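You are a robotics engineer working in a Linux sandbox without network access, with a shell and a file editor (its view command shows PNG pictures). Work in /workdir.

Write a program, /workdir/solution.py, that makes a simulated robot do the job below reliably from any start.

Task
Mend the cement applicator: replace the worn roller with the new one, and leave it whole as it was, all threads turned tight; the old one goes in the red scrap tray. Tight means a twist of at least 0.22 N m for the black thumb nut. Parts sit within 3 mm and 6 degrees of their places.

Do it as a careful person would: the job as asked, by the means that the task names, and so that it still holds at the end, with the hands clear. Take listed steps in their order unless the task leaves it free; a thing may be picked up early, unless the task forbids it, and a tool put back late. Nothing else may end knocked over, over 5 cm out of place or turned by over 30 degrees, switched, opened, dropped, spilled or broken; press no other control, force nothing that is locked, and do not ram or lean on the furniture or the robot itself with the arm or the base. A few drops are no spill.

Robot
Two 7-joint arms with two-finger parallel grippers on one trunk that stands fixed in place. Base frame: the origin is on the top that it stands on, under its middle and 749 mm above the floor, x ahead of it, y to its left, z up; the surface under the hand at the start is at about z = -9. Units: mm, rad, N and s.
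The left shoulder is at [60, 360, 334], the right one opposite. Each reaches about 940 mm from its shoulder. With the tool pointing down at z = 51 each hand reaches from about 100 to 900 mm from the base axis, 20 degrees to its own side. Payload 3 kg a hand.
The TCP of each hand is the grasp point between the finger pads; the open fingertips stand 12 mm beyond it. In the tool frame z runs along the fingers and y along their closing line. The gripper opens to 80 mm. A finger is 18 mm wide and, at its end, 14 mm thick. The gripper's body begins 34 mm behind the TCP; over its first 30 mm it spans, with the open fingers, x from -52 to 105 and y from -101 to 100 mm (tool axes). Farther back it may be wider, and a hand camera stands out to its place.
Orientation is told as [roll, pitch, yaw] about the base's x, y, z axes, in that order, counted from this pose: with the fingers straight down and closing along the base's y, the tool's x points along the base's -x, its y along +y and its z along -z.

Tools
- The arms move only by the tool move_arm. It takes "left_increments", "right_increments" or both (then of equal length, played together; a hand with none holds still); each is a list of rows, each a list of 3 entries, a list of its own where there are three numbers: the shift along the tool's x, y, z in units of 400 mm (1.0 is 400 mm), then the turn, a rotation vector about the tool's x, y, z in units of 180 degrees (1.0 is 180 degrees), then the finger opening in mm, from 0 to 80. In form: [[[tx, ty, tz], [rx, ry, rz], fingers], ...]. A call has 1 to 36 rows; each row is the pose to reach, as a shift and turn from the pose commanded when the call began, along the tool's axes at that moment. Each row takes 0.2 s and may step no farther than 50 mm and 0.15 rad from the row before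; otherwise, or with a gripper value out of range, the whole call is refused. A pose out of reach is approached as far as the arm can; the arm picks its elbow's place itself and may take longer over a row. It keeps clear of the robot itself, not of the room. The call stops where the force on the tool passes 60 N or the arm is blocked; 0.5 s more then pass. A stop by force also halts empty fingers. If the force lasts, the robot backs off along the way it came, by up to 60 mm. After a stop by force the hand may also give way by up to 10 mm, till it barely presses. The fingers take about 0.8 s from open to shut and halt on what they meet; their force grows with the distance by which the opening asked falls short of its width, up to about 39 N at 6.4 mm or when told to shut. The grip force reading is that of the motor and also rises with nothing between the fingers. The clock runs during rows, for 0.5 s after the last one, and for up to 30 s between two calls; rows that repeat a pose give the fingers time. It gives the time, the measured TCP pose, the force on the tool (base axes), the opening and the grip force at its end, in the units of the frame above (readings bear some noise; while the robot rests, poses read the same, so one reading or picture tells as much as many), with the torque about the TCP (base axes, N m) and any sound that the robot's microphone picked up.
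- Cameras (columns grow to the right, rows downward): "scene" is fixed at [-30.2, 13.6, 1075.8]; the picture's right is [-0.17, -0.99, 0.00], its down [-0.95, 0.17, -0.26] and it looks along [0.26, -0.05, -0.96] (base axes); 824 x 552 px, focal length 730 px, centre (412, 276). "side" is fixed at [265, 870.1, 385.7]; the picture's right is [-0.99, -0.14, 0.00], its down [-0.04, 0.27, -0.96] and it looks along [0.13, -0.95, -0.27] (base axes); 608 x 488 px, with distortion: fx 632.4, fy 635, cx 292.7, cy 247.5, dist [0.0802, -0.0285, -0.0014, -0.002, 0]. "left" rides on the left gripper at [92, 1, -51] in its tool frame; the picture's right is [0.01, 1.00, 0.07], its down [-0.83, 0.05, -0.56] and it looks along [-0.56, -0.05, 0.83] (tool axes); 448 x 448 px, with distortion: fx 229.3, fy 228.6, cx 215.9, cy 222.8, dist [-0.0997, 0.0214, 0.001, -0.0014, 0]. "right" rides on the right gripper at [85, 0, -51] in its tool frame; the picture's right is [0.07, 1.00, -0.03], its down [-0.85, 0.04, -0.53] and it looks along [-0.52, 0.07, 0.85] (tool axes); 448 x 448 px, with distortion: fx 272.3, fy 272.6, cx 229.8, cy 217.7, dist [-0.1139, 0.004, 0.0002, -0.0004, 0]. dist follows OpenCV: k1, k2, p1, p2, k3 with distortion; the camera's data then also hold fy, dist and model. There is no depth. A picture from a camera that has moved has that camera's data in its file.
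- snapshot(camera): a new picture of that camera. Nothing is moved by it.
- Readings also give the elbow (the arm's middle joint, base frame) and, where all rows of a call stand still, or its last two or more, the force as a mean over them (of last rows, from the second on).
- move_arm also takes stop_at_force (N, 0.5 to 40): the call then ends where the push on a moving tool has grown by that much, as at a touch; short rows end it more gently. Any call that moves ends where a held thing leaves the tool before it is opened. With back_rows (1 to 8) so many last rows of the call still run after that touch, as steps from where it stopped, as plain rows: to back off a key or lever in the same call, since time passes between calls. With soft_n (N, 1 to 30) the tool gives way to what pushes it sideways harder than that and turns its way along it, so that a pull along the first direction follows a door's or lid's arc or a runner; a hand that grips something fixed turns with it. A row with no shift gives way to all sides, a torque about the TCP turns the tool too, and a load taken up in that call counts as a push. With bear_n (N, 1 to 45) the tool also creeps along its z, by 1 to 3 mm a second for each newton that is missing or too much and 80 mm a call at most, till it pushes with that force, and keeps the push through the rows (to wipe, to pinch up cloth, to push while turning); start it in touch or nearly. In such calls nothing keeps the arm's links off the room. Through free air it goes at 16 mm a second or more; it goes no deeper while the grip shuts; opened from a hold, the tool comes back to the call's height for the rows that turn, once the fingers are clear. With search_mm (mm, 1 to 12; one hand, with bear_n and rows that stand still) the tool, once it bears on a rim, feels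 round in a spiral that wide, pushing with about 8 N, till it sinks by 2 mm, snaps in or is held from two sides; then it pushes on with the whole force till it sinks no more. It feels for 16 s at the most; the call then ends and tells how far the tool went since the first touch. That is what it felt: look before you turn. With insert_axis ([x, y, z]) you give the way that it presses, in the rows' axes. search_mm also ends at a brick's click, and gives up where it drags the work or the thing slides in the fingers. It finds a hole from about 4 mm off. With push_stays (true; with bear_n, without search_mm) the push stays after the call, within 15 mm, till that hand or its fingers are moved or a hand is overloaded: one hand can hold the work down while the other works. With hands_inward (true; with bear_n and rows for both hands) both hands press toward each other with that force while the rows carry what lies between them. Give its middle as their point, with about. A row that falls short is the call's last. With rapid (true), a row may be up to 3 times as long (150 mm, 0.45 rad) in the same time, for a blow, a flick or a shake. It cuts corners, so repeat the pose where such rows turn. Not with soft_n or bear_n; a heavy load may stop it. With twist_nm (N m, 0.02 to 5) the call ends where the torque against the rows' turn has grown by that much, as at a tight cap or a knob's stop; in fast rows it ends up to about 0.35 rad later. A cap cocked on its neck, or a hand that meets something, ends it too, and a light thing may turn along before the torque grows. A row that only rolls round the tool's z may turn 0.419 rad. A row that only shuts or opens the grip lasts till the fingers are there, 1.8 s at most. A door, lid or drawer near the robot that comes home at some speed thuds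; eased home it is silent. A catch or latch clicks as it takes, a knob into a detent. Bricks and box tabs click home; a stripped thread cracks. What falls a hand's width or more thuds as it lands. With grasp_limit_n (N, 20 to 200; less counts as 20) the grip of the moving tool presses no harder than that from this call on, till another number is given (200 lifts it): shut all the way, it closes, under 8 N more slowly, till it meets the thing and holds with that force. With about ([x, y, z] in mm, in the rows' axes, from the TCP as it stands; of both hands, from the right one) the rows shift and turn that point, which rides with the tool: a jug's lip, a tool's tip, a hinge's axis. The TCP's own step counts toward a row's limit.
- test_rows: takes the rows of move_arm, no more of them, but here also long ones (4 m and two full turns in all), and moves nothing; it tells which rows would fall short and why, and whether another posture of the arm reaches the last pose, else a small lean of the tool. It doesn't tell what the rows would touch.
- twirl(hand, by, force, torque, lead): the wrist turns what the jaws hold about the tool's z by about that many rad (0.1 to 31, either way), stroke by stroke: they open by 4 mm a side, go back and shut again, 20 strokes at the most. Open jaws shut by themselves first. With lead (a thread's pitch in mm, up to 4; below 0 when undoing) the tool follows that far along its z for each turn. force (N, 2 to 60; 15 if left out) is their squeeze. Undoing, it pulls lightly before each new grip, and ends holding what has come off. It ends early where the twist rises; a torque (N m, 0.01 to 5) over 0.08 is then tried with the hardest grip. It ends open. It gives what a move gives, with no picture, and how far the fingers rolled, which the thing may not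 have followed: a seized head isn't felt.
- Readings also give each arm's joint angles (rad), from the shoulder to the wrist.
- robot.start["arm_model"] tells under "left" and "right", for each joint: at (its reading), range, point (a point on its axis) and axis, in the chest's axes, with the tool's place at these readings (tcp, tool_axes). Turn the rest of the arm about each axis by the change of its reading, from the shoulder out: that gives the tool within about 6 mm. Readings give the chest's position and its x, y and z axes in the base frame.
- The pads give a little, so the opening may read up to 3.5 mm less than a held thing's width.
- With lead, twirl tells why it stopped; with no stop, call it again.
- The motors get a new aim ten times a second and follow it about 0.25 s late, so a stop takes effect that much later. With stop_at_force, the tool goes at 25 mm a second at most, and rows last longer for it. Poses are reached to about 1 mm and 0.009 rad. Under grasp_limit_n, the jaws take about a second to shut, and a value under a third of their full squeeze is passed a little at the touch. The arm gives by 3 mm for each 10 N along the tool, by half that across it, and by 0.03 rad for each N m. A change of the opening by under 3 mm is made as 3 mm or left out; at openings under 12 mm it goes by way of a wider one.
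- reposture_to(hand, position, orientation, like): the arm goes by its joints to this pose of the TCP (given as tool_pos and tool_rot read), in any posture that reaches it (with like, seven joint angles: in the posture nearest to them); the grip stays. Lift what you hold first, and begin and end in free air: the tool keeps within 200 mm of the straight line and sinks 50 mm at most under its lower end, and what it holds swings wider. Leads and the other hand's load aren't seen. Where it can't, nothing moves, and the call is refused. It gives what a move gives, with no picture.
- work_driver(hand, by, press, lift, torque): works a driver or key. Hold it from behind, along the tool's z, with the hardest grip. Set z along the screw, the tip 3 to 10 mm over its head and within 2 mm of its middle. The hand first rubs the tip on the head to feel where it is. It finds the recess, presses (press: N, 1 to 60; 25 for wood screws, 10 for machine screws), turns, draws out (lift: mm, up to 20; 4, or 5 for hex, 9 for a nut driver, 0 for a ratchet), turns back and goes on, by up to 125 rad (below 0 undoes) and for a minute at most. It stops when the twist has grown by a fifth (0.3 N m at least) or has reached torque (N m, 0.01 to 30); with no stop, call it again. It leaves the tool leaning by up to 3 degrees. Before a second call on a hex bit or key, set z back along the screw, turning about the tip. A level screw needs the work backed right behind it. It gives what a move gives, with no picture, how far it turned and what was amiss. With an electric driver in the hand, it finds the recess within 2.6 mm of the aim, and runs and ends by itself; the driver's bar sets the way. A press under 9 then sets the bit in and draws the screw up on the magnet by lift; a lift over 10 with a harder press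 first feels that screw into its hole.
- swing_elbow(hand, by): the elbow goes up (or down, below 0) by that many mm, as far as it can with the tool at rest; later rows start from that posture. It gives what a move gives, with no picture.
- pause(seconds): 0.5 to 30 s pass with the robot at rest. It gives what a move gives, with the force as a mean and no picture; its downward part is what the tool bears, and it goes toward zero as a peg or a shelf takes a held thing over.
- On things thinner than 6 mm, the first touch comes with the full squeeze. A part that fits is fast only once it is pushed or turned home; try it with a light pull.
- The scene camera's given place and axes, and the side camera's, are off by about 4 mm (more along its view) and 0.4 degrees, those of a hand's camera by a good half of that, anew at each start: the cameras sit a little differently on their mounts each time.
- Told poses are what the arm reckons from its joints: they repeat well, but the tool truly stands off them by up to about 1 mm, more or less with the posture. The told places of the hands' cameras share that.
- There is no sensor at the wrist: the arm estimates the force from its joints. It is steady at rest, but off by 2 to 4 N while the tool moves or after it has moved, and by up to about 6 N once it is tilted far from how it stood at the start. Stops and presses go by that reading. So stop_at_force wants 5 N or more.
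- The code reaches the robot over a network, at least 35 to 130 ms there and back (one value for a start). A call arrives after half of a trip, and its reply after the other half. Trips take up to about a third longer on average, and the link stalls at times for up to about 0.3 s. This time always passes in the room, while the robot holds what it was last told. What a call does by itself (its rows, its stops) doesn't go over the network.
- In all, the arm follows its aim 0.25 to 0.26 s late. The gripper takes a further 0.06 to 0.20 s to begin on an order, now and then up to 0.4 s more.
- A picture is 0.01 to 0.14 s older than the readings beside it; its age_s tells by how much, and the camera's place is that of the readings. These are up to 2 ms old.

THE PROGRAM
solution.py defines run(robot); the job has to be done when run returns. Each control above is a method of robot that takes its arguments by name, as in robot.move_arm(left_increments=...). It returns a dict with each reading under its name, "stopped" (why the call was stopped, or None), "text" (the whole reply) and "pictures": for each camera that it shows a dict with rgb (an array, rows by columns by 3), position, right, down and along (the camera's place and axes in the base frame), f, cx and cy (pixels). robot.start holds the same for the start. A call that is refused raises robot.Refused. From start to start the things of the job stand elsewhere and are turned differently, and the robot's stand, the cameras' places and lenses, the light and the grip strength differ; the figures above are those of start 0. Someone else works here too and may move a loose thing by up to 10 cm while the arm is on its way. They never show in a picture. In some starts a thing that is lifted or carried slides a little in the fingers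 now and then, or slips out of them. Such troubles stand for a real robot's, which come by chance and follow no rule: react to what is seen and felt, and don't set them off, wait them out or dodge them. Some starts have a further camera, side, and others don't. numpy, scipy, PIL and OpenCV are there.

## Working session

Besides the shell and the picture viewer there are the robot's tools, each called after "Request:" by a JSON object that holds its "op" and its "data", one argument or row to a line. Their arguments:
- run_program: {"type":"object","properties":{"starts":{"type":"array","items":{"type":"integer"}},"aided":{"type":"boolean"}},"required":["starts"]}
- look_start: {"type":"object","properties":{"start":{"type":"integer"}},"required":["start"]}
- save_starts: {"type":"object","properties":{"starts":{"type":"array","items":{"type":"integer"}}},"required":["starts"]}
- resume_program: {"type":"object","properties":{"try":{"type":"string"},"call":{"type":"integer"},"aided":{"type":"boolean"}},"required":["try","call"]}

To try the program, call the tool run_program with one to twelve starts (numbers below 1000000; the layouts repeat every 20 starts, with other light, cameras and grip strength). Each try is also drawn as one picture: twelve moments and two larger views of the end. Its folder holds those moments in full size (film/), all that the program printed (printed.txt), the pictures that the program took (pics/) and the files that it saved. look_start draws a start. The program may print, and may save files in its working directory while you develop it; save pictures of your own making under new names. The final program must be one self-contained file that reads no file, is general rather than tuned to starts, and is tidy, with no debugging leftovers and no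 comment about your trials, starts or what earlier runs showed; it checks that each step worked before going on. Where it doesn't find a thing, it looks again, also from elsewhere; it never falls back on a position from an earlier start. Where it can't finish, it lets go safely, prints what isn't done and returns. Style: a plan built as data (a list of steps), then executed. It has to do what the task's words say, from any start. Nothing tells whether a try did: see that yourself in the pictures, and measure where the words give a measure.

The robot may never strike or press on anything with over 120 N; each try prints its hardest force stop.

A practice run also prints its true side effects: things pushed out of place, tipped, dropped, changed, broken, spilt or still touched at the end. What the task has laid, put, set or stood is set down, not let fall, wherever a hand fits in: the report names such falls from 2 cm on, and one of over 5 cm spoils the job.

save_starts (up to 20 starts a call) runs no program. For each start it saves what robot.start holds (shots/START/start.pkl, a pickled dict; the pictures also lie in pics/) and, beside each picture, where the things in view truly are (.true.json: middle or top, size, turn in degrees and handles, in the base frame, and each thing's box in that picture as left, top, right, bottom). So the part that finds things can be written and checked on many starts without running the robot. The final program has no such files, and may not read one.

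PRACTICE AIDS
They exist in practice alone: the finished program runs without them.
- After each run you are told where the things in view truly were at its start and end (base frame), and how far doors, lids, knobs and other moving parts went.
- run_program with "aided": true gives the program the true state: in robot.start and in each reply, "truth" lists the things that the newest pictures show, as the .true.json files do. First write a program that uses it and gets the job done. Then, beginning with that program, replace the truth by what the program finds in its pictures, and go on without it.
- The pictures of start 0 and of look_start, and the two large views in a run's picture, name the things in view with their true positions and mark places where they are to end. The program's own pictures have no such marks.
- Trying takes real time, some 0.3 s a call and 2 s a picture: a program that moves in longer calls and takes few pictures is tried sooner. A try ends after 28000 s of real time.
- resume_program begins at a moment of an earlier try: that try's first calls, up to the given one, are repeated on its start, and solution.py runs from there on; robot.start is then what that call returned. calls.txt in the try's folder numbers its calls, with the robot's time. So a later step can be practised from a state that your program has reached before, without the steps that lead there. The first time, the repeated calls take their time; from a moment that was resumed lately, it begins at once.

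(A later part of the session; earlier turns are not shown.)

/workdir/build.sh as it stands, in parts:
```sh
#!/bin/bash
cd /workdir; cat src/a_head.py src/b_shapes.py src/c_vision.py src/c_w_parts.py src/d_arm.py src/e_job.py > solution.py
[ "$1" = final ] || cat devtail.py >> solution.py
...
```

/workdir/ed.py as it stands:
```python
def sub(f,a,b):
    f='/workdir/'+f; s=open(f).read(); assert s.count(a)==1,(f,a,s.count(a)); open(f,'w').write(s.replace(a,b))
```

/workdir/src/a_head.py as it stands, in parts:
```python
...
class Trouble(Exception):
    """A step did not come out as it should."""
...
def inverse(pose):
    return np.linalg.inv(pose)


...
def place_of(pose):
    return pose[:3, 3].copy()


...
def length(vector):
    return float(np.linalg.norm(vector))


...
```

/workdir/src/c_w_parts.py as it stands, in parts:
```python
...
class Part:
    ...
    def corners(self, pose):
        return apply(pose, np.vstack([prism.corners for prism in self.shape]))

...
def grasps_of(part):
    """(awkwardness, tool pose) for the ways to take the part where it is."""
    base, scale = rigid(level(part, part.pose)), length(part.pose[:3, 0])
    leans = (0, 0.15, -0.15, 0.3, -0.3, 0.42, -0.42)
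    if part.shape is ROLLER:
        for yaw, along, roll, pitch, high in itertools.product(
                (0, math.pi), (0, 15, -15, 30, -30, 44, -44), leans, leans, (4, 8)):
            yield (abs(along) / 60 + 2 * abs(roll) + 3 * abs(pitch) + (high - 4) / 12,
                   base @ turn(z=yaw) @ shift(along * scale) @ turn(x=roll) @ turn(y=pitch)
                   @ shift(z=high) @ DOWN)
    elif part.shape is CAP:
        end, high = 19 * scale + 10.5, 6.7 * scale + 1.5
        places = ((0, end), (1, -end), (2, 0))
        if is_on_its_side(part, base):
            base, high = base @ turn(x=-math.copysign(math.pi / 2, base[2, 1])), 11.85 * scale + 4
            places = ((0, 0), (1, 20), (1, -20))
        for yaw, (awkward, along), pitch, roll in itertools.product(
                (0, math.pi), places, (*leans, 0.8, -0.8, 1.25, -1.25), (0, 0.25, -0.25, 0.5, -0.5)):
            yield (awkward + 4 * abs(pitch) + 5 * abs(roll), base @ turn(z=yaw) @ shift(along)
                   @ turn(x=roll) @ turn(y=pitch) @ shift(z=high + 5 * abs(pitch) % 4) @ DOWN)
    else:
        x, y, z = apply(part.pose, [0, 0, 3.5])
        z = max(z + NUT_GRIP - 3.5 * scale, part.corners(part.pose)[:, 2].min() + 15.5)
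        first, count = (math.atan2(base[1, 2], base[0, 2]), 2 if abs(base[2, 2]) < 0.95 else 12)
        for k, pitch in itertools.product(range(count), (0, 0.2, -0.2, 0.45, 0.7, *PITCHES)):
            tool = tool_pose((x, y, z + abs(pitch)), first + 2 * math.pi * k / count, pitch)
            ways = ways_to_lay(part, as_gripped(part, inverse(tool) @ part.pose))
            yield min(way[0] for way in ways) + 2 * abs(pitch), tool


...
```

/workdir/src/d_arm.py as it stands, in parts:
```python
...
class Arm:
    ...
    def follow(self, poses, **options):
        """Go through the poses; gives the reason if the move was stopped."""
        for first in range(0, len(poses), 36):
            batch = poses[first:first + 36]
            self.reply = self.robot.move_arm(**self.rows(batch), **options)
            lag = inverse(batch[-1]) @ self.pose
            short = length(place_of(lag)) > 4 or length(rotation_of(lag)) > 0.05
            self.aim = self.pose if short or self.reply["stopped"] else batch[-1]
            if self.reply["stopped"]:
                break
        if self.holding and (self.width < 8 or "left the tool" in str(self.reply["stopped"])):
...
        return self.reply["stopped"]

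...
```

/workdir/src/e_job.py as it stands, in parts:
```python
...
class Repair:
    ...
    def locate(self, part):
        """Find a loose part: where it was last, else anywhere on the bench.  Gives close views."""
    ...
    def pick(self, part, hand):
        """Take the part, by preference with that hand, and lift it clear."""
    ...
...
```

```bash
            points = apply(tool, gripper_skin(round(part.width(in_hand)) + 13))
            gap = min(gap_between(points, bodies), points[:, 2].min() - self.floor)
            if gap < -0.5:
                continue
            awkward += 0.15 * max(0.0, 4 - gap) + (0.04 * clutter.count(points) if clutter else 0)
            awkward += sum(2 * math.exp(-length(place_of(miss)) / 15 - length(rotation_of(miss)))
                           for miss in (inverse(bad) @ tool for bad in part.bad_grasps))
            for rank, arm in enumerate(self.arms[hand] for hand in hands):
                strain = arm.strain(tool)
                if strain < math.inf:
                    ranked.append((awkward + strain + 0.6 * rank, arm.name, tool))
        for _, hand, tool in sorted(ranked, key=lambda choice: choice[0])[:120]:
            arm = self.use(hand)
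            hover = shift(z=70) @ tool if arm.holding else tool @ shift(z=-70)
            if arm.reaches(hover, tool) or arm.untwist() and arm.reaches(hover, tool):
                return arm, tool
        raise Trouble(f"no pose of the hand for the {part.name} is clear and in reach")

    def pick(self, part, hand):
        """Take the part, by preference with that hand, and lift it clear."""
        self.choose_spot(self.use(hand), part)
        if part.state == "seated":
            clutter, hands = None, (hand,)
            part.pose = self.arms[hand].frame @ part.seat
        else:
            views = self.locate(part)
            clutter = Clutter(views, self.screens_round(part) + [(part.shape, part.pose)],
                              place_of(part.pose), self.floor)
            hands = sorted(HANDS, key=lambda name: name != hand)
        arm, tool = self.best_pose(part, grasps_of(part), hands, clutter)
        if arm.name != hand:
            self.choose_spot(arm, part)
        in_hand = inverse(tool) @ part.pose
        width = part.width(as_gripped(part, in_hand))
        arm.opening = part.width(in_hand) + 13
        arm.travel(tool @ shift(z=-70))
        before = part.pose
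        self.confirm(arm, part, 6)
        tool = (shift(*place_of(part.pose - before)) @ tool if part.shape is NUT
                else part.pose @ inverse(in_hand))
        arm.settle(tool @ shift(z=-45))
        if not arm.feel(tool, 2.5):
            part.bad_grasps.append(tool)
            raise Trouble(f"the hand met something on its way to the {part.name}")
        arm.settle(tool)
        self.confirm(arm, part, 4, least=0.3)
        arm.set_jaws(0)
        if abs(arm.width - width) > 4:
            arm.set_jaws(max(width, arm.width) + 13)
            part.bad_grasps.append(tool)
            raise Trouble(f"the fingers did not close on the {part.name}")
        self.take_up(arm, part)
        return arm

    def take_up(self, arm, part):
        arm.holding, arm.opening, part.state = part, 0.0, "held"
        part.in_hand = as_gripped(part, level(part, inverse(arm.pose) @ part.pose, up=(0, 0, -1)))
        if not arm.feel(shift(z=35) @ arm.aim, 15, force=35):
            raise Trouble(f"the {part.name} does not come up")
        self.measure_in_hand(arm)

    def fetch(self, part):
        """Take the part so that it can be fitted, laying it down to turn it where need be."""
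        for _ in range(6):
            arm = self.pick(part, part.hand)
            lean, offset = tilt_of(part, DOWN @ part.in_hand), abs(part.in_hand[0, 3])
            if (lean < 0.07 and offset < 1.5 if part.shape is NUT else
                    lean < 0.35 and offset > 20 if part.shape is CAP else lean < 0.5):
                return arm
            self.set_down(arm)
        raise Trouble(f"the {part.name} will not sit right in the fingers")

    def bring_over(self, arm, goals, clearance, clutter=None):
        """Carry the held part over the handiest of the (awkwardness, pose) goals.  Gives it."""
        part = arm.holding
        choices = [(awkward, goal @ inverse(part.in_hand)) for awkward, goal in goals]
        _, tool = self.best_pose(part, choices, (arm.name,), clutter)
        goal = tool @ part.in_hand
        arm.travel(shift(z=clearance + 15) @ tool)
        for _ in range(5):
            self.measure_in_hand(arm)
            hover = shift(z=clearance) @ goal @ inverse(part.in_hand)
            if length(rotation_of(inverse(tool) @ hover)) > 0.2:
                break
            if length(place_of(hover) - place_of(arm.aim)) < 1.0:
                return goal
            arm.settle(hover)
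        raise Trouble(f"the {part.name} has shifted in the fingers")

    def lower(self, arm, goal):
        """Let the held part down until it bears; gives how far it then is over the goal."""
        tool = goal @ inverse(arm.holding.in_hand)
        arm.feel(shift(z=-5) @ tool, 5 + HOME, pace=1.5)
        return arm.pose[2, 3] - tool[2, 3]

    def release(self, arm):
        """Open the fingers and draw them away; a cap on its side is tipped over as they go."""
        part = arm.holding
        part.pose, part.state = arm.pose @ part.in_hand, "loose"
        if is_on_its_side(part, part.in_hand):
            arm.let_go(5)
            leaning = -arm.aim[:3, 2] * [1, 1, 0]
            arm.glide(arm.line(arm.aim, shift(*leaning * 24 / length(leaning)) @ arm.aim, 3))
        arm.let_go(12)
        arm.glide(arm.line(arm.aim, arm.aim @ shift(z=-65), 10))

    def set_down(self, arm):
        """Lay the held part on the arm's spot, as nearly the right way up as the hand can."""
        part = arm.holding
        goals = [(awkward, part.resting(turn(z=k * math.pi / 6) @ lean @ part.in_hand, arm.spot))
                 for awkward, lean in ways_to_lay(part, part.in_hand) for k in range(12)]
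        goal = self.bring_over(arm, goals, 20, arm.clutter)
        if self.lower(arm, goal) > 5:
            arm.rise(40)
            self.choose_spot(arm, part)
            raise Trouble(f"something lies where the {part.name} was to go")
        self.release(arm)
        if part.shape is ROLLER or tilt_of(part, goal) > 0.1:
            part.state = "lost"
        else:
            part.pose = part.resting(turn(z=heading_of(goal)) @ resize(self.scale), arm.spot)
            self.confirm(arm, part, 6)

    # ------------------------------------------------------------ nuts

    def go_to_nut(self, arm, nut, way):
        """Shut the fingers on a nut on its stud, for a stroke; gives its height over its seat."""
        seat = arm.frame @ nut.seat
        near = length(place_of(arm.pose) - place_of(seat)) < 30
        yaw = arm.stroke_yaw(place_of(seat), way)
        arm.set_jaws(nut.width(seat) + 14)
        if near:
            arm.roll_to(yaw)
        else:
            arm.travel(tool_pose(place_of(seat) + [0, 0, 55], yaw))
        view, others = arm.look(), self.screens_round(nut)
        pose, mark = max((fit_part([view], nut, shift(z=z) @ seat, ON_STUD, others)
                          for z in (0, 4, 8, 12)), key=lambda fit: fit[1])
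        if mark < 0.4:
            nut.state = "lost"
            raise Trouble(f"the {nut.name} is not on its stud")
        height = pose[2, 3] - seat[2, 3]
        nut.pose = shift(z=height) @ seat
        tool = tool_pose(place_of(nut.pose) + [0, 0, NUT_GRIP], yaw)
        if not arm.feel(tool, 2.5):
            raise Trouble(f"the hand met something on its way to the {nut.name}")
        arm.set_jaws(0)
        return height

    def spin_off(self, arm, nut):
        """Undo the nut stroke by stroke until a light pull lifts it."""
        for _ in range(20):
            height = self.go_to_nut(arm, nut, OFF)
            arm.screw(OFF * STROKE, 0.14, stop_at_force=30)
            if height > 0.6 * NUT_TRAVEL and arm.feel(shift(z=8) @ arm.aim, 2, pace=1, force=8):
                nut.pose = arm.pose @ DOWN @ shift(z=-NUT_GRIP) @ resize(self.scale)
                return self.take_up(arm, nut)
        raise Trouble(f"the {nut.name} does not come off")

    def start_nut(self, nut):
        """Set the nut square on the tip of its stud and give it a first turn."""
        arm = self.fetch(nut)
        tip = apply(arm.frame @ nut.seat, [0, 0, NUT_TRAVEL])
        yaw = heading_of(tool_pose(tip, arm.stroke_yaw(tip, ON)) @ nut.in_hand)
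        goal = self.bring_over(arm, [(0.0, shift(*tip) @ turn(z=yaw) @ resize(self.scale))], 10)
        if self.lower(arm, goal) > 2:
            arm.follow([arm.aim] * 3, bear_n=6, search_mm=3)
            if (arm.pose @ nut.in_hand)[2, 3] - goal[2, 3] > 2:
                arm.rise(15)
                raise Trouble(f"the {nut.name} did not find its stud")
        arm.rise(-1)
        arm.screw(ON * STROKE, 0.12, about=tip, twist_nm=0.2)
        arm.holding, nut.state = None, "threaded"
        return arm

    def run_down(self, arm, nut):
        """Turn the nut until it stops; gives whether that was on its seat."""
        heights = [self.go_to_nut(arm, nut, ON)]
        while len(heights) < 5 or heights[-5] - heights[-1] > 1:
            stopped = arm.screw(ON * STROKE, 0.14, twist_nm=0.2)
            heights.append(self.go_to_nut(arm, nut, ON))
            if "torque" in stopped and heights[-1] < HOME:
                break
        return heights[-1] < HOME

    # ------------------------------------------------------------ the plan's steps

    def clear_away(self):
        for arm in self.arms.values():
            arm.park()

    def survey(self, hand):
        """Find the applicator and calibrate the hand's camera on it."""
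        arm = self.use(hand)
        for x, y in OVERVIEWS:
            found = applicator_sightings(self.overview(arm, x, y), self.parts)
            if found and found[0][0] > 0.5:
                break
        else:
            raise Trouble("the applicator is nowhere to be seen")
        frame, views = found[0][1], []
        for x, y, z, yaw, pitch in CLOSE_VIEWS:
            arm.travel(rigid(frame) @ tool_pose((x, y * arm.side, z), yaw * arm.side, pitch))
            views.append(arm.look())
            if len(views) == 1:
                frame = max(found[:1] + applicator_sightings(views[0], self.parts)[:1],
                            key=lambda sighting: sighting[0])[1]
        far = [view for view, spot in zip(views, CLOSE_VIEWS) if spot[2] > 180]
        frame = fit_applicator(far, self.parts, frame, 3)[0]
        frame, eye, poses, support = fit_applicator(views, self.parts, frame, 3)
        if support < 0.7:
            raise Trouble("the applicator does not match its model")
        arm.frame, arm.eye, self.frame = frame, eye, frame
        for name, pose in poses.items():
            part = self.parts[name]
            part.pose, part.state = pose, "threaded" if part.shape is NUT else "seated"

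    def map_the_bench(self):
        """Find the tray, and the leaflet's stand, which the hands have to keep clear of."""
        arm = self.use("right")
        for x in (450, 540):
            foot, support = leaflet_in([self.overview(arm, x, y) for y in (-200, 0, 230)], self.frame)
            if support > 0.4:
                self.furniture["leaflet"] = LEAFLET, foot
                break
        else:
            foot = self.frame @ shift(110) @ resize(1.3)
        for each in self.arms.values():
            each.obstacles = [(HULL, self.frame), (LEAFLET, foot)]
        self.find_tray(arm)

    def find(self, name):
        self.locate(self.parts[name])

    def take_off(self, name):
        """Take a nut or a cap off the applicator and set it on the bench."""
        part = self.parts[name]
        if part.state == "threaded":
            arm = self.use(part.hand)
            self.choose_spot(arm, part)
            self.spin_off(arm, part)
        else:
            arm = self.pick(part, part.hand)
        self.set_down(arm)
        if part.state == "lost":
            self.locate(part)

    def scrap(self, name):
        """Lay the part in the tray."""
        part, right = self.parts[name], self.use("right")
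        self.find_tray(right)
        if part.state != "seated" and self.is_in_tray(part):
            return
        arm = self.pick(part, "right" if right.polar(self.tray[0])[0] > 290 else "left")
        for _ in range(3):
            bed = part.resting(self.tray[0] @ resize(self.scale),
                               apply(self.tray[0], [0, 0, TRAY_FLOOR - TRAY_RIM]))
            goals = [(3 * abs(roll), bed @ alike @ turn(x=roll))
                     for alike in turns_alike(part) for roll in (0, 0.1, -0.1, 0.2, -0.2)]
            goal = self.bring_over(self.use(arm.name), goals, 55)
            if self.tray_is_below(arm) and self.lower(arm, goal) < 6:
                break
            arm.rise(50)
            self.find_tray(self.use(self.other(arm).name))
        else:
            raise Trouble(f"the {name} does not go down into the tray")
        self.release(arm)
        if not self.is_in_tray(part):
            raise Trouble(f"the {name} is not in the tray")

    def is_in_tray(self, part):
        self.locate(part)
        frame, halves = self.tray
        ends = apply(inverse(frame) @ part.pose, [[-90, 0, 0], [90, 0, 0]])
        return bool(np.all(np.abs(ends[:, :2]) < halves) and np.all(ends[:, 2] < -4))

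    def seat(self, name):
        """Let the roller down into its notches, or a cap over its stud and pin."""
        part = self.parts[name]
        arm = self.fetch(part)
        seat = arm.frame @ part.seat
        clearance = (STUD_TOP - BEARING_TOP) * self.scale + (6 if part.shape is CAP else 18)
        for _ in range(3):
            goal = self.bring_over(arm, [(0.0, seat @ alike) for alike in turns_alike(part)], clearance)
            proud = self.lower(arm, goal)
            if proud > HOME:
                arm.follow([arm.aim] * 3, bear_n=8, search_mm=3)
                proud = (arm.pose @ part.in_hand)[2, 3] - goal[2, 3]
            if proud < HOME:
                break
            arm.feel(shift(z=clearance - proud + 5) @ arm.aim, 5, force=35)
        else:
            raise Trouble(f"the {name} does not go down on its seat")
        self.release(arm)
        self.check_seat(arm, part, [arm.look()])
        part.state = "seated"

    def check_seat(self, arm, part, views):
        seat = arm.frame @ part.seat
        pose, mark = fit_part(views, part, seat, (3, 3, 3, 0.05, 0.05, 0.05),
                              self.screens_round(part))
        distance, angle = apart(part, pose, seat)
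        if mark < SEEN or distance > 2.8 or angle > 0.08:
            raise Trouble(f"the {part.name} does not sit in its place")
        part.pose = seat

    def screw_on(self, name):
        """Run a nut down its stud and turn it tight."""
        nut = self.parts[name]
        arm = self.use(nut.hand) if nut.state == "threaded" else self.start_nut(nut)
        if not self.run_down(arm, nut):
            self.spin_off(arm, nut)
            raise Trouble(f"the {name} did not run down its thread")
        for twist in TWISTS:
            if "torque" in arm.screw(ON * 1.4, 0.04, twist_nm=twist):
                arm.let_go(15)
                arm.rise(60)
                return
            self.go_to_nut(arm, nut, ON)
        raise Trouble(f"the {name} does not come tight")

    def inspect(self):
        """Look the mended applicator over."""
        arm = self.use("left")
        views = self.views_over(arm, place_of(arm.frame))
        for part in self.parts.values():
            if part.state == "seated":
                self.check_seat(arm, part, views)

    def recover(self):
        """Get back to empty hands in free air."""
        for arm in self.arms.values():
            if arm.opening == 0 and not arm.holding:
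                arm.let_go(15)
            if arm.pose[2, 3] < CROSSING:
                arm.feel(arm.aim @ shift(z=-45), 5, pace=5, force=25)
            if arm.holding:
                self.set_down(self.use(arm.name))

    def give_up(self):
        """Put down whatever is held, if need be right where the hand is, and stand clear."""
        for last_resort in (False, True):
            try:
                for arm in self.arms.values():
                    if last_resort and arm.holding:
                        arm.feel(shift(z=self.floor - arm.aim[2, 3]) @ arm.aim, 15)
                        self.release(arm)
                self.recover()
                return self.clear_away()
            except (Trouble, self.robot.Refused) as error:
                print(f"letting go: {error}")


PLAN = [
    (Repair.clear_away,),
    (Repair.survey, "right"),
    (Repair.map_the_bench,),
    (Repair.survey, "left"),
    (Repair.find, "new roller"),
    (Repair.take_off, "left nut"),
    (Repair.take_off, "right nut"),
    (Repair.take_off, "right cap"),
    (Repair.take_off, "left cap"),
    (Repair.scrap, "worn roller"),
    (Repair.seat, "new roller"),
    (Repair.seat, "left cap"),
    (Repair.seat, "right cap"),
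    (Repair.screw_on, "right nut"),
    (Repair.screw_on, "left nut"),
    (Repair.inspect,),
    (Repair.clear_away,),
]
ATTEMPTS = 8


def describe(step):
    return " ".join([step[0].__name__.replace("_", " "), *step[1:]])


def carry_out(repair, step):
    """Try a step until it has worked; gives whether it has."""
    for attempt in range(ATTEMPTS):
        try:
            if attempt:
                repair.recover()
            step[0](repair, *step[1:])
            return True
        except (Trouble, repair.robot.Refused) as error:
            print(f"{describe(step)}: {error}")
    return False


def run(robot):
    repair = Repair(robot)
    for number, step in enumerate(PLAN):
        if not carry_out(repair, step):
            repair.give_up()
            print("Not done:", "; ".join(describe(step) for step in PLAN[number:]))
            return
    print("The applicator is mended, and the worn roller is in the scrap tray.")
E
python3 - <<'E'
from ed import sub
f='src/d_arm.py'
sub(f,'''            raise Dropped(f"the {self.holding.name} slipped out of the fingers")''','''            part, self.holding = self.holding, None
            part.state, part.pose = "lost", self.pose @ part.in_hand
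            raise Trouble(f"the {part.name} slipped out of the fingers")''')
sub('src/a_head.py','''class Dropped(Trouble):
    """The held part has left the fingers."""


''','')
sub(f,'''    def let_go(self):
        self.holding = None
        self.set_jaws(self.width + 12)''','''    def let_go(self, wider):
        self.holding = None
        self.set_jaws(self.width + wider)''')
sub(f,'''    def screw(self, angle, pace, **options):
        """Turn the hand along the thread; gives the reason if it was stopped."""
        angles = np.linspace(0, angle, math.ceil(abs(angle) / pace) + 1)[1:]
        return self.follow([self.aim @ turn(z=part) @ shift(z=part * LEAD) for part in angles],
                           **options) or ""
''','''    def screw(self, angle, pace, about=None, **options):
        """Turn the hand along an upright thread; gives the reason if it was stopped."""
        axis = tool_pose(place_of(self.aim) if about is None else about, 0)
        angles = np.linspace(0, angle, math.ceil(abs(angle) / pace) + 1)[1:]
        return self.follow([axis @ turn(z=part) @ shift(z=part * LEAD) @ inverse(axis) @ self.aim
                            for part in angles], **options) or ""
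''')
sub(f,'''    def roll_to(self, yaw):
        angle = self.side * (self.polar(self.aim) - self.polar(tool_pose(place_of(self.aim), yaw)))[3]
''','''    def roll_to(self, goal):
        """Stand the hand on the goal's axis, and roll it there the way that the wrist allows."""
        angle = self.side * (self.polar(self.aim) - self.polar(goal))[3]
        upright = goal @ turn(z=-angle)
        if length((upright - self.aim) @ [10, 10, 10, 1]) > 1:
            self.glide(self.line(self.aim, upright, 3))
''')
sub('src/e_job.py','arm.roll_to(yaw)','arm.roll_to(tool_pose((*seat[:2, 3], arm.aim[2, 3]), yaw))')
sub(f,'''    def park(self, height=CROSSING):
        if not self.parked:
            self.travel(tool_pose((330, 620 * self.side, 330), 0), height)''','''    def park(self):
        if not self.parked:
            self.travel(tool_pose((330, 620 * self.side, 330), 0), CROSSING if self.obstacles else 400)''')
sub('src/b_shapes.py','''         box(-44, 44, -62, 62, 8, 35),
         box(67, 127, -80, 80, 8, 64)]''','''         box(-44, -41, -62, 62, 8, 35), box(41, 44, -62, 62, 8, 35),
         box(67, 127, -80, 80, 8, 64)]''')
f='devtail.py'
sub(f,"'free_spot', 'pick',","'pick', 'fetch', 'run_down', 'give_up',")
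sub(f,"_wrap(Repair, 'find_tray'","""_wrap(Repair, 'choose_spot', lambda s, arm, *a: str(arm.spot))
_wrap(Repair, 'map_the_bench', lambda s: _f(s.furniture['leaflet'][1]) + f" {420*length(s.furniture['leaflet'][1][:3,0]):.0f}")
PLAN[2] = (Repair.map_the_bench,)
_ff = fit_fallen
def fit_fallen(v, part, rough, *a):
    r = _ff(v, part, rough, *a); _log('fallen', _f(rough), '->', _f(r[0]), f'tilt {tilt_of(part, r[0]):.2f} mark {r[1]:.2f}', _true(part, r[0])); return r
_wrap(Repair, 'find_tray'""")
sub(f,"if not l.startswith(('left_', 'right_', 'chest', 'clock'))","if not l.startswith(('left_', 'right_', 'chest', 'clock', 'stops so far'))")
sub(f,"'j7', r[h+'_joint angles'][6])","'j', np.array(r[h+'_joint angles'])[[0,2,6]])")
sub(f,"if x: _log","if x or name != 'move_arm' or max(map(abs, r[h+'_wrist_force'])) > 12: _log")
sub(f,"if 'incr' not in a}","if 'incr' not in a and a not in ('position', 'orientation', 'like')}")
sub(f,"frame=repair.frame, tray=repair.tray,","frame=repair.frame, tray=repair.tray, foot=repair.furniture.get('leaflet', (0, None))[1],")
sub(f,"""            for n, v in st['arms'].items(): s.arms[n].__dict__.update(v)
""","""            s.furniture = dict(leaflet=(LEAFLET, st['foot']), tray=(tray_walls(s.tray[1]), s.tray[0]))
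            for n, v in st['arms'].items(): s.arms[n].__dict__.update(v); s.arms[n].obstacles = [(HULL, s.frame), (LEAFLET, st['foot'])]
""")
E
./build.sh; python3 -m pyflakes solution.py 2>/dev/null | head; cat > t_q.py <<'E'
from dev import *
V=load_views('013_start0',[58,59,60,61]); v=V[59]; fr=v.d['frame']; P=make_parts()
for n in ('left cap','left nut','new roller'):
    t=time.time(); S=sightings(v,P[n],fr,[(FRAME,fr)]); print(n,time.time()-t)
    for m,p in S[:4]: print('  ',round(m,2),place_of(p),tilt_of(P[n],p))
    P[n].pose=S[0][1]; t=time.time(); G=sorted(grasps_of(P[n]),key=lambda g:g[0]); print(len(G),G[0][0],time.time()-t)
    if n!='new roller':
        for m,p in S[:2]:
            t=time.time(); q,m=fit_fallen([V[58],V[59],V[60]],P[n],p,fr,[(FRAME,fr)]); print('  fallen',m,place_of(q),tilt_of(P[n],q),time.time()-t)
E
python3 t_q.py
```

```text
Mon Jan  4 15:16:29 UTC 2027
left cap 0.8462226390838623
   0.56 [375.34  -2.41  10.58] 1.567886405773129
   0.51 [313.57  -5.79  10.82] 1.5599556396493564
   0.5 [377.16  28.47  10.81] 1.559200629147279
   0.49 [352.29  21.83  67.22] 1.5465849549860435
330 0 0.00896906852722168
  fallen 0.45336225596529284 [374.3   -3.47  10.99] 1.57073900616074 0.23945379257202148
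  fallen 0.45587301587301593 [305.5   -4.51  23.19] 0.15962968416108114 0.24112415313720703
left nut 0.40808534622192383
   0.69 [169.1  -21.58   4.  ] 0.9010883714356452
   0.39 [  82.89 -260.45    5.37] 1.5709510606149164
   0.38 [ -33.69 -270.6     3.91] 0.8988368118797014
   0.37 [598.43 -38.99   5.6 ] 1.5726040995411659
14 0.006530228614944709 0.0024576187133789062
  fallen 0.9298245614035088 [170.67 -19.8    0.59] 6.8821267456310765e-06 1.3409075736999512
  fallen 0.49873015873015875 [  71.68 -267.57   -1.93] 2.2018912325237445 1.3044006824493408
new roller 0.4645042419433594
   0.88 [234.14 220.74  12.76] 0.008950421623332119
   0.18 [559.43 -51.2   12.68] 0.008749458953896007
   0.17 [566.25 -92.41  12.76] 0.011130425595708704
   0.15 [551.73 -81.23  12.71] 0.0007295452425390178
1372 0.0 0.037488460540771484
```

```bash
cd /workdir && python3 - <<'E'
from ed import sub
sub('src/c_w_parts.py','''def fit_fallen(''','''def distinct(poses):
    """The poses, less those that lie close to an earlier one."""
    kept = []
    for pose in poses:
        if all(length(place_of(pose - other)) > 30 for other in kept):
            kept.append(pose)
    return kept


def fit_fallen(''')
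sub('src/c_w_parts.py','high + 5 * abs(pitch) % 4','high + 2 * bool(pitch or roll)')
sub('src/e_job.py','''        else:
            arm = self.pick(part, part.hand)
        self.set_down(arm)
        if part.state == "lost":
            self.locate(part)
''','''        elif part.state == "seated" or self.is_in_the_way(part):
            arm = self.pick(part, part.hand)
        else:
            return
        self.set_down(arm)
        if part.state == "lost":
            self.locate(part)

    def is_in_the_way(self, part):
        """Whether a loose part lies on the applicator or in the tray."""
        self.locate(part)
        frame, halves = self.tray
        return (part.corners(part.pose)[:, 2].min() > self.floor + 4
                or np.all(np.abs(place_of(inverse(frame) @ part.pose)[:2]) < halves))
''')
sub('src/d_arm.py','''        for first in range(0, len(poses), 36):
            batch = poses[first:first + 36]
''','''        for first in range(0, len(poses), 36):
            start, batch = self.aim, poses[first:first + 36]
''')
sub('src/d_arm.py','''            if self.reply["stopped"]:
                break
        if self.holding and (self.width < 8 or "left the tool" in str(self.reply["stopped"])):
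            part, self.holding = self.holding, None
            part.state, part.pose = "lost", self.pose @ part.in_hand
            raise Trouble(f"the {part.name} slipped out of the fingers")
''','''            just_now = "left the tool" in (self.reply["stopped"] or "")
            if self.holding and (just_now or self.width < 8):
                part, self.holding = self.holding, None
                part.state, part.pose = "lost", (self.aim if just_now else start) @ part.in_hand
                raise Trouble(f"the {part.name} slipped out of the fingers")
            if self.reply["stopped"]:
                break
''')
E
./build.sh; cat > lg.sh <<'E'
#!/bin/bash
# lg.sh RUN [from-regex] [lines]
grep -v ' > ' /workdir/runs/$1/log.txt | sed -n "/${2:-STEP}/,\$p" | sed 's/  */ /g; s/the commanded pose is now the measured one//; s/ (left hand)//; s/ (right hand)//; s/stop_at_force/saf/' | cut -c1-${W:-200} | head -${3:-40}
E
chmod +x lg.sh
```

```text
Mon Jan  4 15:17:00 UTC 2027
```

Request:
{"op": "run_program", "data": {
  "starts": [0,3,10,4,5,1],
  "aided": true
}}

```text
start 0: the program ran to its end; ended at 1523 s after 727 calls; force stops 0; side effects: none; picture: runs/015_start0/film.png
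truly, at the start (base frame, mm): new roller middle [234.0, 221.0, 12.0], turned 39.0 degrees; bearing cap middle [336.0, 91.0, 62.0], turned -91.0 degrees; bearing cap middle [334.0, -58.0, 62.0], turned -91.0 degrees; black thumb nut middle [360.0, 91.0, 78.0], turned -91.0 degrees; black thumb nut middle [358.0, -58.0, 78.0], turned -91.0 degrees; worn roller middle [335.0, 17.0, 48.0], turned -91.0 degrees; applicator scrap top [329.0, -276.0, -5.0], turned -87.0 degrees; applicator leaflet middle [606.0, 49.0, 113.0], turned -91.0 degrees; sealed thinner tin middle [661.0, -460.0, 57.0], turned -8.0 degrees; roller rest middle [389.0, 248.0, 7.0], turned -74.0 degrees; red scrap tray middle [329.0, -276.0, 10.0], turned -87.0 degrees
truly, at the end (base frame, mm): new roller middle [335.0, 17.0, 48.0], turned 89.0 degrees; bearing cap middle [336.0, 91.0, 62.0], turned -91.0 degrees; bearing cap middle [335.0, -58.0, 62.0], turned -91.0 degrees; black thumb nut middle [360.0, 91.0, 78.0], turned 115.0 degrees; black thumb nut middle [358.0, -58.0, 78.0], turned 80.0 degrees; worn roller middle [335.0, -275.0, 16.0], turned -86.0 degrees; applicator scrap top [329.0, -276.0, -5.0], turned -87.0 degrees
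take off left nut: the hand met something on its way to the left nut
seat left cap: the left cap is not where it was
screw on right nut: the right nut does not come tight
The applicator is mended, and the worn roller is in the scrap tray.

start 3: the program ran to its end; ended at 1411 s after 675 calls; force stops 0; side effects: none; picture: runs/015_start3/film.png
truly, at the start (base frame, mm): new roller middle [490.0, 250.0, 17.0], turned 114.0 degrees; bearing cap middle [335.0, 105.0, 68.0], turned -96.0 degrees; bearing cap middle [318.0, -47.0, 68.0], turned -96.0 degrees; black thumb nut middle [359.0, 103.0, 88.0], turned -106.0 degrees; black thumb nut middle [342.0, -50.0, 87.0], turned 55.0 degrees; worn roller middle [326.0, 29.0, 54.0], turned -96.0 degrees; applicator scrap top [333.0, -238.0, -1.0], turned -82.0 degrees; applicator leaflet middle [586.0, -88.0, 120.0], turned -93.0 degrees; red scrap tray middle [333.0, -238.0, 15.0], turned -82.0 degrees; roller rest middle [371.0, 305.0, 12.0], turned -132.0 degrees; sealed thinner tin middle [685.0, -498.0, 58.0], turned -43.0 degrees
truly, at the end (base frame, mm): new roller middle [326.0, 29.0, 54.0], turned 84.0 degrees; bearing cap middle [335.0, 105.0, 68.0], turned -96.0 degrees; bearing cap middle [319.0, -47.0, 68.0], turned -97.0 degrees; black thumb nut middle [359.0, 103.0, 85.0], turned 23.0 degrees; black thumb nut middle [342.0, -50.0, 85.0], turned 148.0 degrees; worn roller middle [329.0, -238.0, 21.0], turned -83.0 degrees; applicator scrap top [333.0, -238.0, -1.0], turned -82.0 degrees
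take off right cap: the right cap slipped out of the fingers
screw on right nut: the right nut does not come tight
The applicator is mended, and the worn roller is in the scrap tray.

start 10: the program ran to its end; ended at 1443 s after 741 calls; force stops 0; side effects: none; picture: runs/015_start10/film.png
truly, at the start (base frame, mm): new roller middle [95.0, 184.0, 19.0], turned 22.0 degrees; bearing cap middle [274.0, 89.0, 70.0], turned -95.0 degrees; bearing cap middle [261.0, -62.0, 70.0], turned -95.0 degrees; black thumb nut middle [298.0, 87.0, 87.0], turned 18.0 degrees; black thumb nut middle [285.0, -64.0, 86.0], turned -95.0 degrees; worn roller middle [268.0, 14.0, 55.0], turned -95.0 degrees; applicator scrap top [275.0, -271.0, 0.0], turned -101.0 degrees; applicator leaflet middle [545.0, -6.0, 140.0], turned -100.0 degrees; sealed thinner tin middle [644.0, -520.0, 61.0], turned 21.0 degrees; roller rest middle [272.0, 297.0, 19.0], turned -55.0 degrees
truly, at the end (base frame, mm): new roller middle [268.0, 13.0, 55.0], turned -95.0 degrees; bearing cap middle [275.0, 89.0, 70.0], turned -95.0 degrees; bearing cap middle [261.0, -62.0, 70.0], turned -95.0 degrees; black thumb nut middle [298.0, 87.0, 86.0], turned 12.0 degrees; black thumb nut middle [285.0, -64.0, 86.0], turned -8.0 degrees; worn roller middle [271.0, -270.0, 22.0], turned -101.0 degrees; applicator scrap top [275.0, -271.0, 0.0], turned -101.0 degrees; sealed thinner tin middle [644.0, -520.0, 61.0], turned 21.0 degrees; roller rest middle [272.0, 297.0, 19.0], turned -55.0 degrees
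take off left nut: the left nut slipped out of the fingers
seat new roller: the hand met something on its way to the new roller
The applicator is mended, and the worn roller is in the scrap tray.

start 4: the program ran to its end; ended at 1512 s after 702 calls; force stops 0; side effects: none; picture: runs/015_start4/film.png
truly, at the start (base frame, mm): new roller middle [236.0, 292.0, 19.0], turned 44.0 degrees; bearing cap middle [339.0, 129.0, 66.0], turned -96.0 degrees; bearing cap middle [325.0, -11.0, 66.0], turned -96.0 degrees; black thumb nut middle [362.0, 127.0, 82.0], turned -96.0 degrees; black thumb nut middle [347.0, -14.0, 82.0], turned 139.0 degrees; worn roller middle [332.0, 59.0, 53.0], turned -96.0 degrees; applicator scrap top [322.0, -232.0, 3.0], turned -94.0 degrees; applicator leaflet middle [567.0, 0.0, 130.0], turned -107.0 degrees; roller rest middle [442.0, 335.0, 14.0], turned -66.0 degrees; sealed thinner tin middle [617.0, -413.0, 63.0], turned -5.0 degrees
truly, at the end (base frame, mm): new roller middle [332.0, 59.0, 53.0], turned 84.0 degrees; bearing cap middle [340.0, 130.0, 66.0], turned -96.0 degrees; bearing cap middle [325.0, -12.0, 66.0], turned -96.0 degrees; black thumb nut middle [362.0, 127.0, 82.0], turned 79.0 degrees; black thumb nut middle [347.0, -14.0, 82.0], turned -171.0 degrees; worn roller middle [327.0, -232.0, 23.0], turned -94.0 degrees; applicator scrap top [322.0, -232.0, 3.0], turned -94.0 degrees; sealed thinner tin middle [617.0, -413.0, 63.0], turned -5.0 degrees; roller rest middle [442.0, 335.0, 14.0], turned -66.0 degrees
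scrap worn roller: the worn roller is not in the tray
screw on right nut: the right nut slipped out of the fingers
The applicator is mended, and the worn roller is in the scrap tray.

start 5: the program ran to its end; ended at 1239 s after 581 calls; force stops 0; side effects: none; picture: runs/015_start5/film.png
truly, at the start (base frame, mm): new roller middle [371.0, 245.0, 20.0], turned 161.0 degrees; bearing cap middle [320.0, 114.0, 67.0], turned -84.0 degrees; bearing cap middle [336.0, -46.0, 67.0], turned -84.0 degrees; black thumb nut middle [346.0, 116.0, 85.0], turned -84.0 degrees; black thumb nut middle [361.0, -44.0, 86.0], turned -150.0 degrees; worn roller middle [328.0, 34.0, 52.0], turned -84.0 degrees; applicator scrap top [371.0, -259.0, -6.0], turned -73.0 degrees; applicator leaflet middle [648.0, 94.0, 121.0], turned -95.0 degrees; red scrap tray middle [371.0, -259.0, 9.0], turned -73.0 degrees; roller rest middle [352.0, 275.0, 8.0], turned -112.0 degrees; sealed thinner tin middle [763.0, -380.0, 54.0], turned -1.0 degrees
truly, at the end (base frame, mm): new roller middle [328.0, 33.0, 52.0], turned 95.0 degrees; bearing cap middle [321.0, 114.0, 67.0], turned -85.0 degrees; bearing cap middle [336.0, -45.0, 67.0], turned 96.0 degrees; black thumb nut middle [346.0, 116.0, 85.0], turned -44.0 degrees; black thumb nut middle [361.0, -44.0, 85.0], turned 33.0 degrees; worn roller middle [376.0, -257.0, 18.0], turned -73.0 degrees; applicator scrap top [371.0, -259.0, -6.0], turned -73.0 degrees
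The applicator is mended, and the worn roller is in the scrap tray.

start 1: the program ran to its end; ended at 1457 s after 661 calls; force stops 1, the hardest at 60 N; side effects: applicator leaflet on the floor; picture: runs/015_start1/film.png
truly, at the start (base frame, mm): new roller middle [220.0, 269.0, 14.0], turned -116.0 degrees; bearing cap middle [295.0, 127.0, 65.0], turned -88.0 degrees; bearing cap middle [301.0, -26.0, 65.0], turned -88.0 degrees; black thumb nut middle [320.0, 128.0, 84.0], turned 143.0 degrees; black thumb nut middle [325.0, -25.0, 82.0], turned -88.0 degrees; worn roller middle [298.0, 50.0, 50.0], turned -88.0 degrees; applicator scrap top [305.0, -232.0, -5.0], turned -84.0 degrees; applicator leaflet middle [615.0, 121.0, 119.0], turned -73.0 degrees; roller rest middle [386.0, 342.0, 9.0], turned -94.0 degrees; red scrap tray middle [305.0, -232.0, 12.0], turned -84.0 degrees
truly, at the end (base frame, mm): new roller middle [601.0, 116.0, 14.0], turned 30.0 degrees; bearing cap middle [513.0, 400.0, -2.0], turned -29.0 degrees; bearing cap middle [168.0, -47.0, -2.0], turned -60.0 degrees; black thumb nut middle [160.0, 42.0, 1.0], turned 82.0 degrees; black thumb nut middle [472.0, -160.0, 1.0], turned -165.0 degrees; worn roller middle [307.0, -232.0, 17.0], turned 97.0 degrees; applicator scrap top [305.0, -233.0, -5.0], turned -84.0 degrees; roller rest middle [386.0, 342.0, 9.0], turned -94.0 degrees
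take off left nut: the hand met something on its way to the left nut
take off right nut: the hand met something on its way to the right nut
scrap worn roller: the worn roller does not go down into the tray
scrap worn roller: the worn roller does not go down into the tray
seat new roller: the new roller does not come up
seat new roller: no pose of the hand for the new roller is clear and in reach
seat new roller: no pose of the hand for the new roller is clear and in reach
seat new roller: no pose of the hand for the new roller is clear and in reach
seat new roller: no pose of the hand for the new roller is clear and in reach
seat new roller: no pose of the hand for the new roller is clear and in reach
seat new roller: no pose of the hand for the new roller is clear and in reach
seat new roller: no pose of the hand for the new roller is clear and in reach
Not done: seat new roller; seat left cap; seat right cap; screw on right nut; screw on left nut; inspect; clear away
```

```bash
cd /workdir && ls && ls runs | tail -20 && wc -l src/*.py && cat lg.sh && cat build.sh
```

```text
__pycache__
build.sh
dev.py
devtail.py
ed.py
lg.sh
lib0.py
mont.py
pics
resume.sh
runs
shots
solution.py
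src
src_v1
start0
t_col.py
t_find.py
t_leaf.py
t_leaf2.py
t_q.py
t_shape.py
tab.py
v
009_start6
010_start0
011_start0
011_start10
011_start15
011_start3
012_start0
013_start0
013_start10
013_start15
013_start3
013_start4
013_start5
014_start10
015_start0
015_start1
015_start10
015_start3
015_start4
015_start5
   76 src/a_head.py
  122 src/b_shapes.py
  219 src/c_vision.py
  304 src/c_w_parts.py
  238 src/d_arm.py
  597 src/e_job.py
 1556 total
#!/bin/bash
# lg.sh RUN [from-regex] [lines]
grep -v ' > ' /workdir/runs/$1/log.txt | sed -n "/${2:-STEP}/,\$p" | sed 's/  */ /g; s/the commanded pose is now the measured one//; s/ (left hand)//; s/ (right hand)//; s/stop_at_force/saf/' | cut -c1-${W:-200} | head -${3:-40}
#!/bin/bash
cd /workdir; cat src/a_head.py src/b_shapes.py src/c_vision.py src/c_w_parts.py src/d_arm.py src/e_job.py > solution.py
[ "$1" = final ] || cat devtail.py >> solution.py
python3 -m py_compile solution.py; date
```

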